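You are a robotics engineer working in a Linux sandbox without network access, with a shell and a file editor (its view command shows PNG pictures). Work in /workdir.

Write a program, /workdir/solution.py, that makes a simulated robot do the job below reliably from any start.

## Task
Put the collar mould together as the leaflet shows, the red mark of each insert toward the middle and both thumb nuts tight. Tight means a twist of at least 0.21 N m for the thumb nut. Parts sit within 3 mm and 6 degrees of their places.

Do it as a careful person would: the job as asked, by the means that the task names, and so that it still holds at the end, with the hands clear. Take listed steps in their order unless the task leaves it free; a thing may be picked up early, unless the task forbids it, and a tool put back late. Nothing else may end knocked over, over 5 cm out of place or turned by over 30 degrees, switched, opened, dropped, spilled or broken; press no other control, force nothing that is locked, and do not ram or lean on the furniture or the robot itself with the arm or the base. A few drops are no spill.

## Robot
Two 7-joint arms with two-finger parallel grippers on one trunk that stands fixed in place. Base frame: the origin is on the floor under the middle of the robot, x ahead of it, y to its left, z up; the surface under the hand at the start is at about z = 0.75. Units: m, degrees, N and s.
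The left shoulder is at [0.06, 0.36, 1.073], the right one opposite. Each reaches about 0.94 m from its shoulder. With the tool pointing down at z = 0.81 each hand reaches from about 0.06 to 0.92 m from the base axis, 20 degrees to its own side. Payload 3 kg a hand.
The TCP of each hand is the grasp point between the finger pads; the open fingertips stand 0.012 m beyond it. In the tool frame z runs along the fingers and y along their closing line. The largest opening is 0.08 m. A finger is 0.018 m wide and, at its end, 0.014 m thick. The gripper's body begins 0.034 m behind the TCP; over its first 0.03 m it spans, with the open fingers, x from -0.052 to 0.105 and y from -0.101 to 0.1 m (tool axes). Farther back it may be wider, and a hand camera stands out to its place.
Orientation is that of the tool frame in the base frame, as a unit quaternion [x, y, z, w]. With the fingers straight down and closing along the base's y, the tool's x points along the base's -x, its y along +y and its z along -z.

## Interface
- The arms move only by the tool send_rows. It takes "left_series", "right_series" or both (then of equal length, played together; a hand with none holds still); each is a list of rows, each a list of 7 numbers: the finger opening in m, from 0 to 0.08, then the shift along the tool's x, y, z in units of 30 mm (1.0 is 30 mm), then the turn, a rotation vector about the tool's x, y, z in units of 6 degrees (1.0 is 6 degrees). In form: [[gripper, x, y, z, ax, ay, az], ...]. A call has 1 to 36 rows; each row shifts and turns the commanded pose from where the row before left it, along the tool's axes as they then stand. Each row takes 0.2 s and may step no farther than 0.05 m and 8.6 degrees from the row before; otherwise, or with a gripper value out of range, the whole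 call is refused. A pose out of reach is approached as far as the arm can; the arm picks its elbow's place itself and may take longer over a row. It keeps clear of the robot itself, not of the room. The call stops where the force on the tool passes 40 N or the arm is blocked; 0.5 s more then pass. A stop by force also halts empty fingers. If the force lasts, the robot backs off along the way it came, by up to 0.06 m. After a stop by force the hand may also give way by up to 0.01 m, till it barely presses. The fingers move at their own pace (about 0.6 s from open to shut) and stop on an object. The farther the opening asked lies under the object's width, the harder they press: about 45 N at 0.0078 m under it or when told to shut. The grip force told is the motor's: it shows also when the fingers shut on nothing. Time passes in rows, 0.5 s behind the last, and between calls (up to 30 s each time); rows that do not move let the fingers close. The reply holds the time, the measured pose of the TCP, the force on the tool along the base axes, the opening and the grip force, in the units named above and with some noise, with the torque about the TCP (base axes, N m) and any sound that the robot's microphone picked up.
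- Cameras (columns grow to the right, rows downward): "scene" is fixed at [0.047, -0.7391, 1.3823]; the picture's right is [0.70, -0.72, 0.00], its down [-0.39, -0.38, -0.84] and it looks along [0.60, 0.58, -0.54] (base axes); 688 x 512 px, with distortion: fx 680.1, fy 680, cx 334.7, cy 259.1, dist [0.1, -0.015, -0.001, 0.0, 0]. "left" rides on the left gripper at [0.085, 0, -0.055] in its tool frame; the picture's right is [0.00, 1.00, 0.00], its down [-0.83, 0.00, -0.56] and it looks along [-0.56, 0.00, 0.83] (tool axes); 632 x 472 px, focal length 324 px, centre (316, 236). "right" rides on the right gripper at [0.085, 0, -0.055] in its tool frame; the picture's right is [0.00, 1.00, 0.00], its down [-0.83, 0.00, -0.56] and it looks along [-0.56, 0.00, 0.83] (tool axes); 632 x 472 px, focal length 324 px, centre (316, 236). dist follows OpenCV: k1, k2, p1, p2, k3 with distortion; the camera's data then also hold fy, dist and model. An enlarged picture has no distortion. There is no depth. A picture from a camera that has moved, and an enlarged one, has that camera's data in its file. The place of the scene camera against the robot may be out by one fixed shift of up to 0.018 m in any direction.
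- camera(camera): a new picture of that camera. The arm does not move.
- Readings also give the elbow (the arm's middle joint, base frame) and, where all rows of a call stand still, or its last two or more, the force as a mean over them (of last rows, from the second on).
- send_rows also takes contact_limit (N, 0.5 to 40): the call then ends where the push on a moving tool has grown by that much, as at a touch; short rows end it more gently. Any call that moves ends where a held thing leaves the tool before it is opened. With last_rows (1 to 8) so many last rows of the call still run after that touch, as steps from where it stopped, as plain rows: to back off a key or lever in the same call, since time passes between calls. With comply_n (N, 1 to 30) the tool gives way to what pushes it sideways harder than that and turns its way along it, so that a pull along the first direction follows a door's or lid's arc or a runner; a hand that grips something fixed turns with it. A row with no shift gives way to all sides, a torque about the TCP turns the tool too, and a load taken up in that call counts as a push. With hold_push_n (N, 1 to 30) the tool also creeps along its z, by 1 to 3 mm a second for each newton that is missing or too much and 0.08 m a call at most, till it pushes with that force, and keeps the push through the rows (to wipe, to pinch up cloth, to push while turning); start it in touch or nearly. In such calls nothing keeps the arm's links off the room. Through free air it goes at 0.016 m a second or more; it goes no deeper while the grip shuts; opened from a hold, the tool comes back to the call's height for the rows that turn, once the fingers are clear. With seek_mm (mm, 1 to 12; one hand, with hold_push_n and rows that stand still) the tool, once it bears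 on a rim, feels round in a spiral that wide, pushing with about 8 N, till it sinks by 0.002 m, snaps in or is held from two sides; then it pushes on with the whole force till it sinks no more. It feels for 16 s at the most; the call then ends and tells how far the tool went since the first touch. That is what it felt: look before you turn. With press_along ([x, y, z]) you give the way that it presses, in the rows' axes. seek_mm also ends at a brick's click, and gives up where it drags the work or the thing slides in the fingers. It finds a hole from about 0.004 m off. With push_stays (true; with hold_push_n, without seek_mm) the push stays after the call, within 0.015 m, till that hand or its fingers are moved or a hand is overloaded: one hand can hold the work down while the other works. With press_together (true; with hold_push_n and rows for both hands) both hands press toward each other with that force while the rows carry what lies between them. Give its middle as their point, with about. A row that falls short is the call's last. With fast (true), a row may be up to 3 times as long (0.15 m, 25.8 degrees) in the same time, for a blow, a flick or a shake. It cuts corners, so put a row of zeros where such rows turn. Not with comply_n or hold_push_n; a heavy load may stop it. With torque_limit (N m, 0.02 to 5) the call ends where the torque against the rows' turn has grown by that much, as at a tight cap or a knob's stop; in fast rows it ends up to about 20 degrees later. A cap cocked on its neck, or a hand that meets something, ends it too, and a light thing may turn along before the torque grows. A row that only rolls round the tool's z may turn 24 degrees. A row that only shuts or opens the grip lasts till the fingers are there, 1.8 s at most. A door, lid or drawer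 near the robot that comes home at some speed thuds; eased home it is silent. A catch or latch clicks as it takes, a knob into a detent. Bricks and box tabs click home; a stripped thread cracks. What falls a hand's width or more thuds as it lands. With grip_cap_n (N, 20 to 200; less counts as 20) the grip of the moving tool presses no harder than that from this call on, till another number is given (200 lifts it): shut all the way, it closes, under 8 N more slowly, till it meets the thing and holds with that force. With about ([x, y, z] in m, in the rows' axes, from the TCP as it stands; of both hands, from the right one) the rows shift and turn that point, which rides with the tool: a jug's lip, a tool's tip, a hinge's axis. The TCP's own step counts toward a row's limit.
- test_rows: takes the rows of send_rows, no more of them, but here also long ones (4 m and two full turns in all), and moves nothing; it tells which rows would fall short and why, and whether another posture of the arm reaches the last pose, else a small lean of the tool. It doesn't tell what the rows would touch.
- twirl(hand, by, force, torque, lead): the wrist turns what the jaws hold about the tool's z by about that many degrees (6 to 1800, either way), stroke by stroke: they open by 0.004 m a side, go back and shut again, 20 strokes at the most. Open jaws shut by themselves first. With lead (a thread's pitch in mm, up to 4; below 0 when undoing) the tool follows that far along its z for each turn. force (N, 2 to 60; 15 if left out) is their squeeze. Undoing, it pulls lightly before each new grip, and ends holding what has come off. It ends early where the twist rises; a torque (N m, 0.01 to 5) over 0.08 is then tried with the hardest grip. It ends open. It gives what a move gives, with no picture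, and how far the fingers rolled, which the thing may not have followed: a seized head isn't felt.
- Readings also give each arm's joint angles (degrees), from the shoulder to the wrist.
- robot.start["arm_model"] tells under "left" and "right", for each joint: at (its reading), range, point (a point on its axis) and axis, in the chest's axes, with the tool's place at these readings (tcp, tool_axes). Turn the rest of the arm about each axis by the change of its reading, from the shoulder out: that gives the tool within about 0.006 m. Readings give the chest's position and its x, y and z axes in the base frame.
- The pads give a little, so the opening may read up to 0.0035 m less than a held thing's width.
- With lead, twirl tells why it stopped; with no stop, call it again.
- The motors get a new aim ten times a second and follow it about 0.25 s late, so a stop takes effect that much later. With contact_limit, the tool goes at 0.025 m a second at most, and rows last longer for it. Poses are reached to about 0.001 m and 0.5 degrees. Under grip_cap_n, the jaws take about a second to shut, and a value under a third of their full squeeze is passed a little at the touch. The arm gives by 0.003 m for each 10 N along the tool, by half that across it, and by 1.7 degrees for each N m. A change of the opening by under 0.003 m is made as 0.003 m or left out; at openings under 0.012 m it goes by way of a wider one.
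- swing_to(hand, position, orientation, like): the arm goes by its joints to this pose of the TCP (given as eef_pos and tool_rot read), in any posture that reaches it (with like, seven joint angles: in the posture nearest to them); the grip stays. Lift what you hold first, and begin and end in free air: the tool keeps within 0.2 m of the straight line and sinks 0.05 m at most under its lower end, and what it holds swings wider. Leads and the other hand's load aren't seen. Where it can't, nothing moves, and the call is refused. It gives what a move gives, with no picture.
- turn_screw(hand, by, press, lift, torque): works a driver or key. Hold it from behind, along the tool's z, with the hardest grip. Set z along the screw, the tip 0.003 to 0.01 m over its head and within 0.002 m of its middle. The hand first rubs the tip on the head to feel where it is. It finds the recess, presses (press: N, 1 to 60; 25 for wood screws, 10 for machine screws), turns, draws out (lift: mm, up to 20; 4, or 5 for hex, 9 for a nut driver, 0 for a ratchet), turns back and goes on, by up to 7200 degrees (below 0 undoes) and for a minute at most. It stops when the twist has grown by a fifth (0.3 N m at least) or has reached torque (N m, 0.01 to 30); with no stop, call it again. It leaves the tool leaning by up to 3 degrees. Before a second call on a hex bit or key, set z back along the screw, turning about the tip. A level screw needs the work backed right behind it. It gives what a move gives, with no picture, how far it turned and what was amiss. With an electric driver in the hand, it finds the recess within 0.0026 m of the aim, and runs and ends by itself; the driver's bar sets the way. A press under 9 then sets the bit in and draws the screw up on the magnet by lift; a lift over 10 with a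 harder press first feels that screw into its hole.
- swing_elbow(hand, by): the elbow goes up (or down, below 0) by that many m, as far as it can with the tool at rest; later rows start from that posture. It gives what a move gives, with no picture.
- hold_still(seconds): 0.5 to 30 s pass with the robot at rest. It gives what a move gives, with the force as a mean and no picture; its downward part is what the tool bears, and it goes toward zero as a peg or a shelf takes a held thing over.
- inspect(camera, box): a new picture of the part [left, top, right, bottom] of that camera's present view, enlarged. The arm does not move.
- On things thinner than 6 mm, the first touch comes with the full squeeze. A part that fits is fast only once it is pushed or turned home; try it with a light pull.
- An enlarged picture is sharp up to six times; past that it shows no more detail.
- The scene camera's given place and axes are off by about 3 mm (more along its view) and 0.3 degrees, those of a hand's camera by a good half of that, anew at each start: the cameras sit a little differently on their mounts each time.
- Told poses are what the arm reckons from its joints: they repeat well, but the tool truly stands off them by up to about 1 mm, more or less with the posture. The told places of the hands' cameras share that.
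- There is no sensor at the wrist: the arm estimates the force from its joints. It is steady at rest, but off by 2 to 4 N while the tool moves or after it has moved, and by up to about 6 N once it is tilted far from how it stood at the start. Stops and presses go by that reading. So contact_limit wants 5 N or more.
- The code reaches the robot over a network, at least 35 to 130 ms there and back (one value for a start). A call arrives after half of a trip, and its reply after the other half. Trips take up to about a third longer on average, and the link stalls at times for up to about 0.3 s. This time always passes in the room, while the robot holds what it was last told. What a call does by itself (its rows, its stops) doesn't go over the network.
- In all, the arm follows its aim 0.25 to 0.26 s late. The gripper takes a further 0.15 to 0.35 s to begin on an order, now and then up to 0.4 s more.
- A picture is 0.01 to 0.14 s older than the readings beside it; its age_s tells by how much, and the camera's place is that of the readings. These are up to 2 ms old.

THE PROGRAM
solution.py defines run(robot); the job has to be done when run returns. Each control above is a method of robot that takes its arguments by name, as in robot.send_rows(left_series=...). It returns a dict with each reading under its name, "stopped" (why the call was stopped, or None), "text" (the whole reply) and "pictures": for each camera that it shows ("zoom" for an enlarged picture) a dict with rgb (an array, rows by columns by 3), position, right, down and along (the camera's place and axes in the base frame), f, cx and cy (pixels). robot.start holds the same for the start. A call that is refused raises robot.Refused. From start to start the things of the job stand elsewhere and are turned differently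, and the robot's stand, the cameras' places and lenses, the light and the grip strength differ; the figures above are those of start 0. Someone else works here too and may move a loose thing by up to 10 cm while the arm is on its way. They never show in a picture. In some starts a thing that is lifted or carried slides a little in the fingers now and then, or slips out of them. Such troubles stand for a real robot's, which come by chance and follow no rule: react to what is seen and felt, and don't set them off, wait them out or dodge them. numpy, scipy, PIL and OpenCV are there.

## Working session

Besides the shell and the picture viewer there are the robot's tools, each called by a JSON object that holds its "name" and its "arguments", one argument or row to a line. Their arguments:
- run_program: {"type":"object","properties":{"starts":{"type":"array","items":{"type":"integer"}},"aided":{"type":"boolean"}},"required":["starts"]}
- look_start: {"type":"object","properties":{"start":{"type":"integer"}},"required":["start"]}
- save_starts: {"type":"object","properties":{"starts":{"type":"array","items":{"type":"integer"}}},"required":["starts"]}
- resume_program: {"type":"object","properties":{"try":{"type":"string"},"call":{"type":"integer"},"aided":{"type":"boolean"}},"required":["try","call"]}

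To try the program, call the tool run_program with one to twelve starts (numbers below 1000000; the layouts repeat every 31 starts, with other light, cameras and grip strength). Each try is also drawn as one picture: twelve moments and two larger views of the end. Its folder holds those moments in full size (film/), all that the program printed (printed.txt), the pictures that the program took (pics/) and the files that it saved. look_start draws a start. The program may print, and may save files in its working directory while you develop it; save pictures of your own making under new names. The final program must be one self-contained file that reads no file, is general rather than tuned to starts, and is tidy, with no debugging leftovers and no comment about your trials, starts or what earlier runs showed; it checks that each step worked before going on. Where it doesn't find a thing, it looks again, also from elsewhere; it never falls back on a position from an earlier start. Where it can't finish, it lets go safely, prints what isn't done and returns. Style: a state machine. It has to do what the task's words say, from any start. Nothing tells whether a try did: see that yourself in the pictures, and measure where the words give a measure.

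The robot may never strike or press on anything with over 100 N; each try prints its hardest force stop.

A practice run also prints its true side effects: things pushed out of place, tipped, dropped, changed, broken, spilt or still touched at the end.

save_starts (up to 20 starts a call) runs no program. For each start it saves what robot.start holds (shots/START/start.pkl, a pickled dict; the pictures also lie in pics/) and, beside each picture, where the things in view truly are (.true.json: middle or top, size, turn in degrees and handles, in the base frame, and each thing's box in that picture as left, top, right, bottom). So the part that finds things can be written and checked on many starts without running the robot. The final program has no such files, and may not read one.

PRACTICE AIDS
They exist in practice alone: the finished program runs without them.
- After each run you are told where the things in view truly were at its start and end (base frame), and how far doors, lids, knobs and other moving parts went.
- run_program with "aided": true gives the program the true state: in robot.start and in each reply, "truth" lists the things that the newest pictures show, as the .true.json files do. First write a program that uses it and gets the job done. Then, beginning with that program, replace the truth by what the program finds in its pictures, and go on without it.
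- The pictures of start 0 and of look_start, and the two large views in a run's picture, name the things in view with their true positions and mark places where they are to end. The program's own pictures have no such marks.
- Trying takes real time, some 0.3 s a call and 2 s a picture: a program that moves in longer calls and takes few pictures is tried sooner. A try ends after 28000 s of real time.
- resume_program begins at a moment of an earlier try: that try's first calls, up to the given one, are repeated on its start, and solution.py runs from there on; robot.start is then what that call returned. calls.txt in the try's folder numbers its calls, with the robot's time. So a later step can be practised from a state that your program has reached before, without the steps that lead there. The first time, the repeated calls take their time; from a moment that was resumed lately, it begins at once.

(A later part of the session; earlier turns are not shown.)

View /workdir/dev/chk0.png

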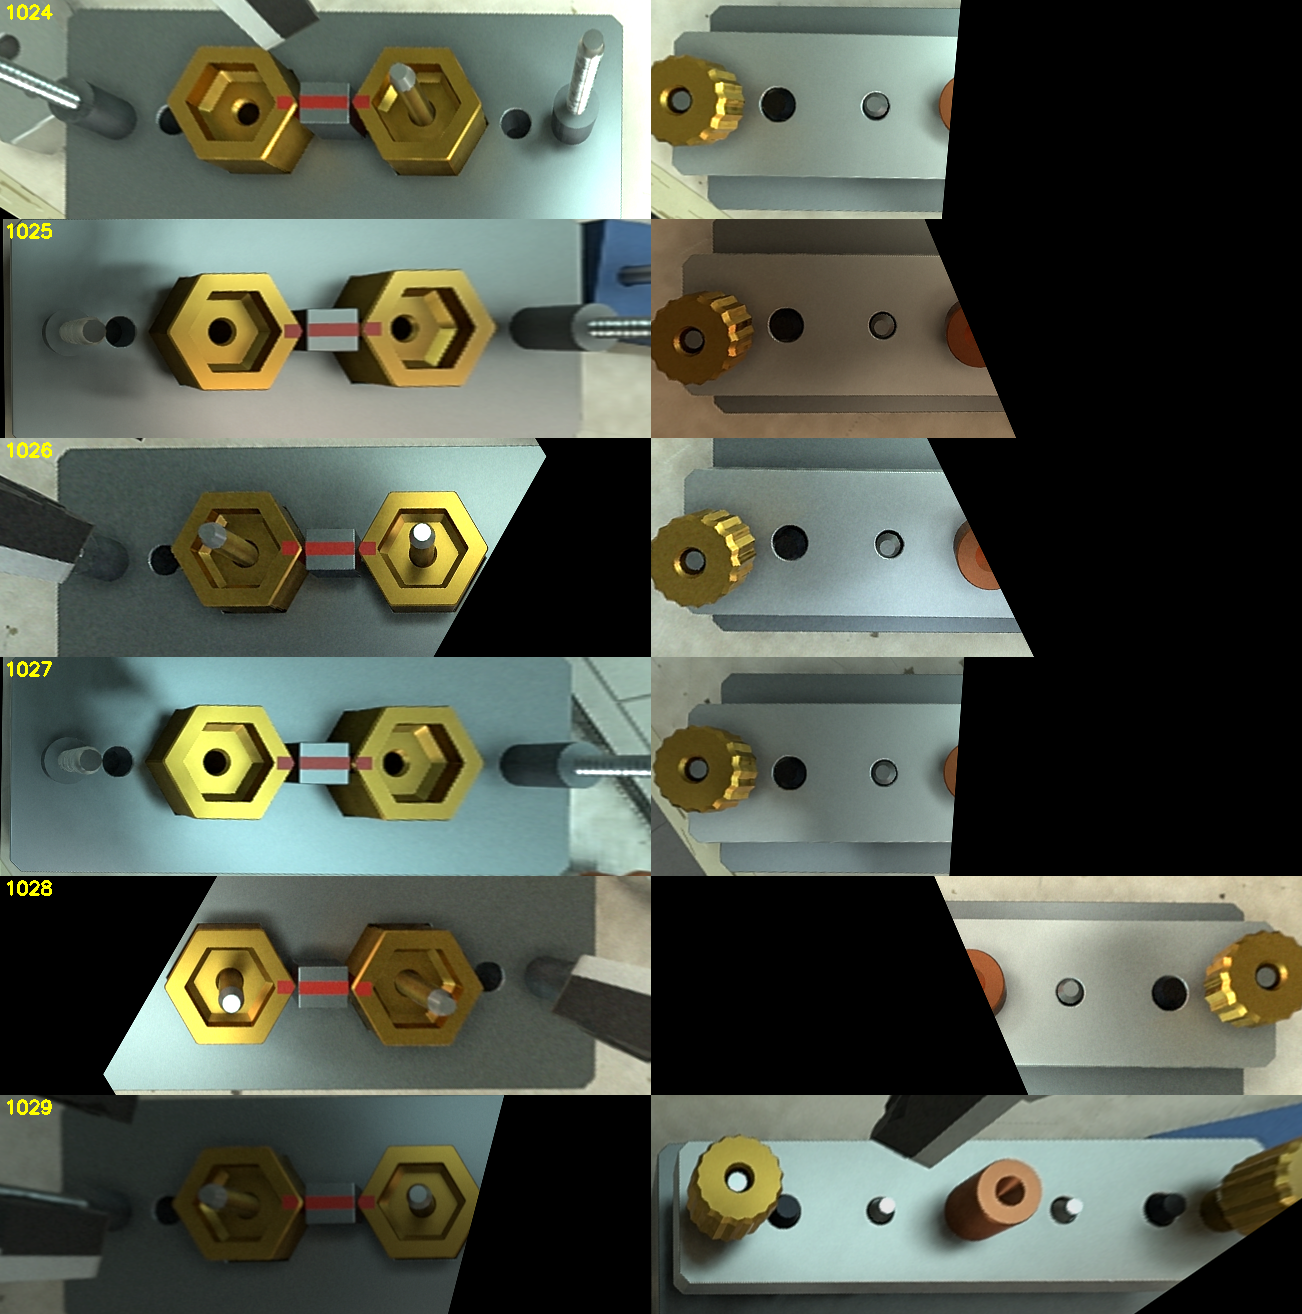

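View /workdir/dev/chk1.png

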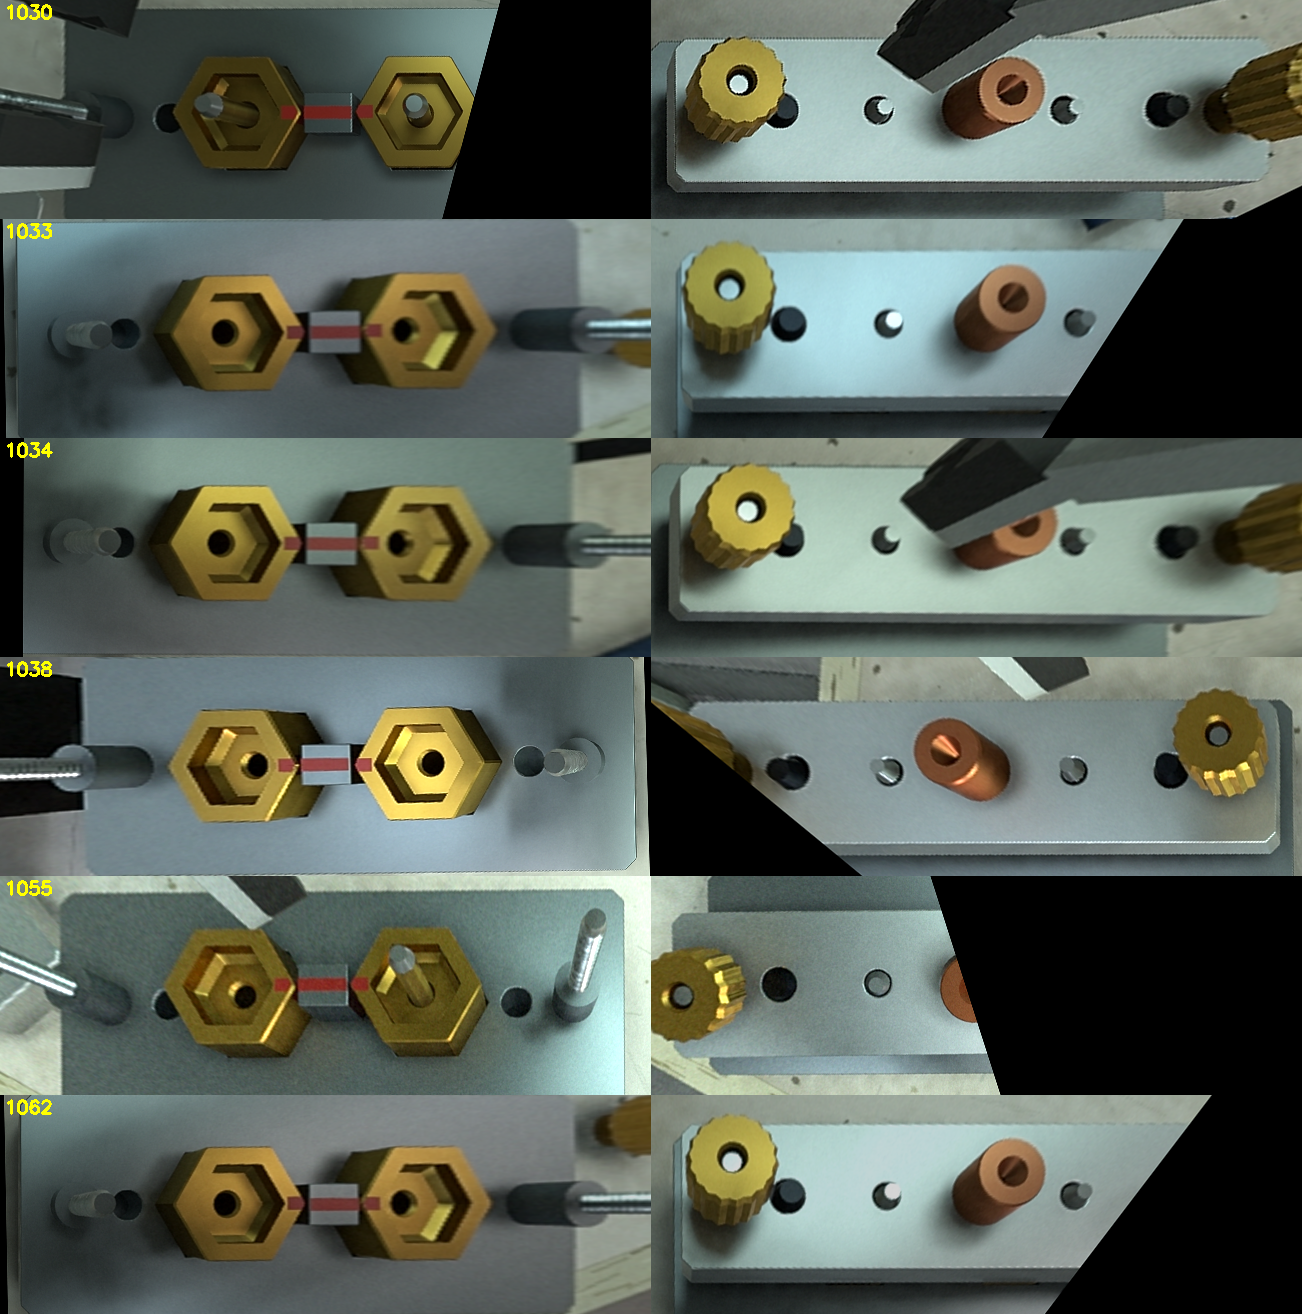

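View /workdir/runs/051_start1029/film.png

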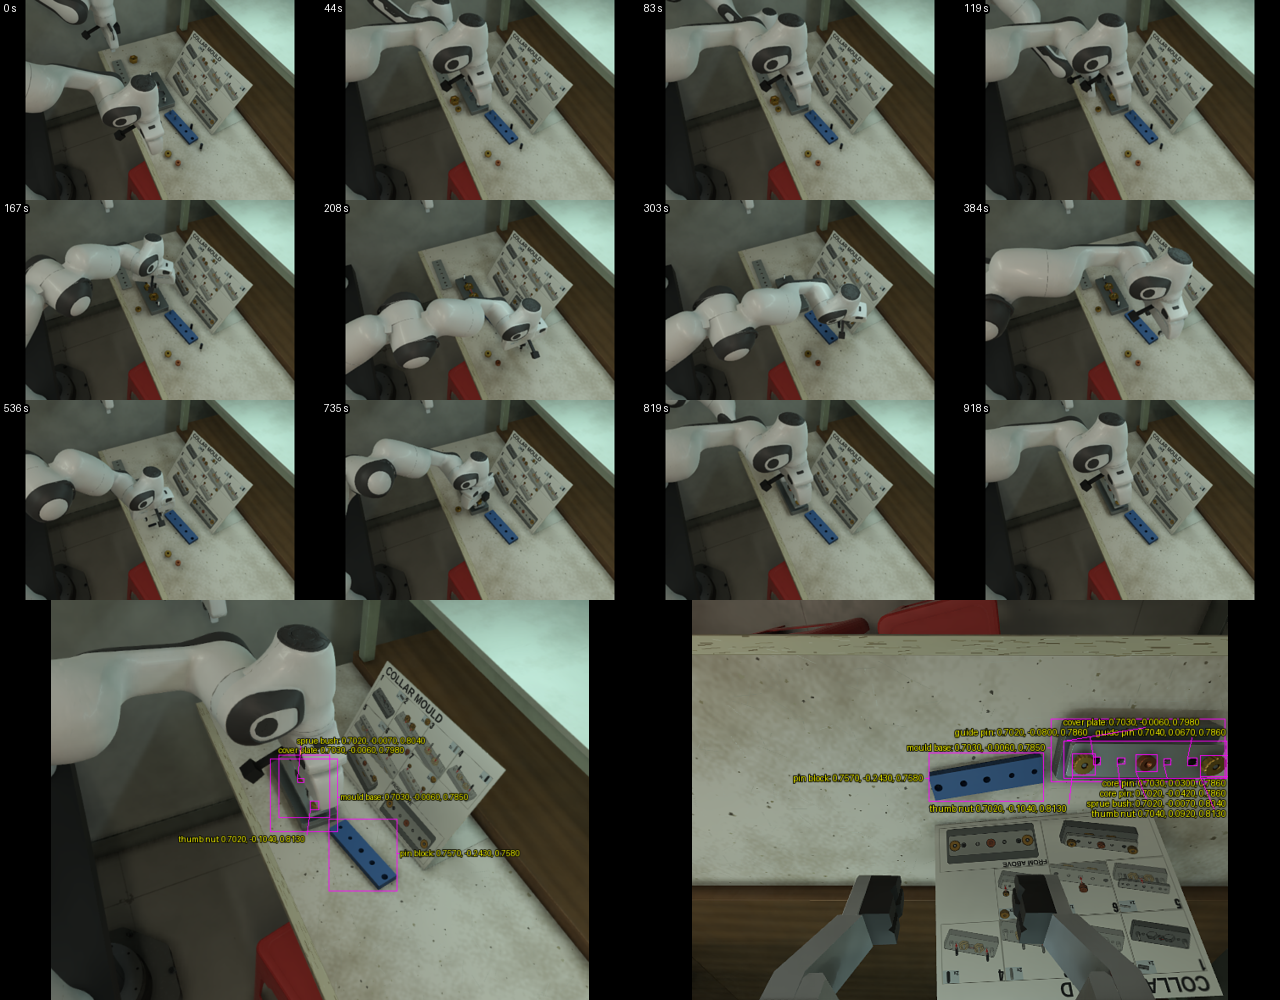

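```bash
cd /workdir; sed -n 1,40p solution.py; echo ...; grep -n "#" solution.py | grep -v -- "------" | cut -c1-150; grep -n -i '""".*\(run\b\|runs\|tried\|tries\|start\)' solution.py | cut -c1-160; grep -n "print(" solution.py | cut -c1-120; grep -c "" solution.py
```

```text
"""Puts the collar mould together with two arms, guided by the hand cameras.

Lengths are in millimetres and angles in degrees. The world frame is the robot's base
frame with z = 0 on the table. A pose is a 4 x 4 matrix.
"""
import itertools
from dataclasses import dataclass, replace
from functools import cached_property, lru_cache, partial

import cv2
import numpy as np
from scipy.spatial import ConvexHull
from scipy.spatial.distance import cdist
from scipy.spatial.transform import Rotation

TABLE_ORIGIN = np.array([0.0, 0.0, 750.0])
UP = np.array([0.0, 0.0, 1.0])


# ---------------------------------------------------------------- poses

def turn(vector):
    """Rotation matrix of a rotation vector given in degrees."""
    return Rotation.from_rotvec(np.radians(vector)).as_matrix()


def turn_vector(matrix):
    return np.degrees(Rotation.from_matrix(matrix).as_rotvec())


def frame(position, rotation=np.eye(3)):
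    result = np.eye(4)
    result[:3, :3], result[:3, 3] = rotation, position
    return result


def at(x=0.0, y=0.0, z=0.0, yaw=0.0):
    c, s = np.cos(np.radians(yaw)), np.sin(np.radians(yaw))
    return np.array([[c, -s, 0, x], [s, c, 0, y], [0, 0, 1, z], [0, 0, 0, 1.0]])

...
277:    period: float           # turn after which its outline repeats; 0 for a round thing
278:    top: float              # height of the face by which it is recognised
279:    face: np.ndarray        # outline of that face
280:    doubt: float            # share of its edges that has to be found
281:    width: float = 0.0      # between the fingers
282:    hold: float = 0.0       # height of the grasp point above its foot
283:    sunk: float = 0.0       # length of its foot that the fingers have to leave free
284:    tilts: tuple = (0,)     # at which it can come to rest
285:    lean: float = 0.0       # from which it falls back on its foot
303:END_FOR_END = frame(UP * PIN_HEIGHT, turn([180, 0, 0]))     # a pin is the same either way up
304:FLOORS = (0, 17, 30, 42, 54)    # the table and the tops of the pin block, the base, the inserts and the plate
305:PERCHES = (0, 8, 17, 24, 30, 36, 42, 48, 54, 62, 70)     # heights of the lowest point of a part that leans on them
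339:    sure: bool = False      # it was seen closely from two sides
358:    offset: np.ndarray      # in the base's frame
359:    entry: float            # height of the part's foot at which it meets the mould
360:    host: object = None     # the seat of the part that has the hole for it
618:REACH = 950.0           # x beyond which no hand gets hold of anything
920:        if kind is CORE_PIN:    # it takes on the colour of what it mirrors, but is never black like a guide pin
969:CAMERA = (85.0, 0.0, -55.0)     # in the tool's frame
1057:GYRATION = 110.0        # radius at which the table's friction acts on the base
1058:STEEPEST = 52.0         # pitch of the tool
1059:WALL = 480.0            # y up to which there is room beside the table's left end, at the least
1060:PIN_DROP = 7.0          # by which a pin that is held aslant is left to slide into its hole
1073:    width: float            # between the fingers; 0 if the thing is only drawn along under their tips
1075:    back: bool = False      # the thing only returns to where it was taken
1083:    width: float            # between the fingers
1449:BRISK = 23.9            # the most that the wrist rolls in one row
1462:        self.cramped = False        # the arm fell short of a pose, perhaps for its posture
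1611:STROKE = 260.0          # of the wrist, when it turns a nut
1612:THREAD = 1.3            # pitch of the studs
1613:NUT_DOWN = 54.0         # height of a nut's foot on the cover plate
1614:NUT_OPENING = 37.5      # of the fingers, when they turn back around a nut
1615:TWIST = 0.26            # N m that a nut has to bear without turning
1616:FIRM_TWIST = 0.6        # N m with which it is tightened, unless the fingers slip before
1618:# For each round of the survey: the shift ahead, the y of the left and of the right hand, and their yaw.
1639:        self.things = []            # all that stands on the table
1640:        self.phantoms = []          # parts that a closer look or the fingers did not bear out
1641:        self.shunned = []           # tool poses that did not work
1642:        self.leads = []             # places at which a missing part may lie
1659:    # what is known
1693:    # moves that several states share
1747:    # looks that several states share
1812:    # states that look for things
1932:    # states that move a part
2093:    # states that screw a nut down
2150:        self.stroke(STROKE, BRISK, torque_limit=0.45)       # slipping fingers drive the nut better in a brisk stroke
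2162:    # states for when things go wrong, and the last one
261:    """The sloping sheet with its boldest print. Its foot runs along x, and it leans toward y."""
1066:    """One carry: a hand takes a thing that lies at start and brings it to a goal."""
1923:        """With no part to take, mistrusts those that were only seen from afar or, if there are none, starts afresh."""
1655:                print(f"{state.__name__}: {trouble}")
1843:            print("the mould base is not to be found")
1925:        print(f"no {kind.name} is found where a hand can take it")
1942:            print(f"the {thing.kind.name} is not where it was")
2089:        print(f"the {seat.kind.name} is", "in its place" if seat.filled else "askew")
2159:        print("the thumb nut is tight")
2185:                print(f"finish: {trouble}")
2188:        print("not done: " + ", ".join(left) if left else "the mould is together and both nuts are tight")
2193
```

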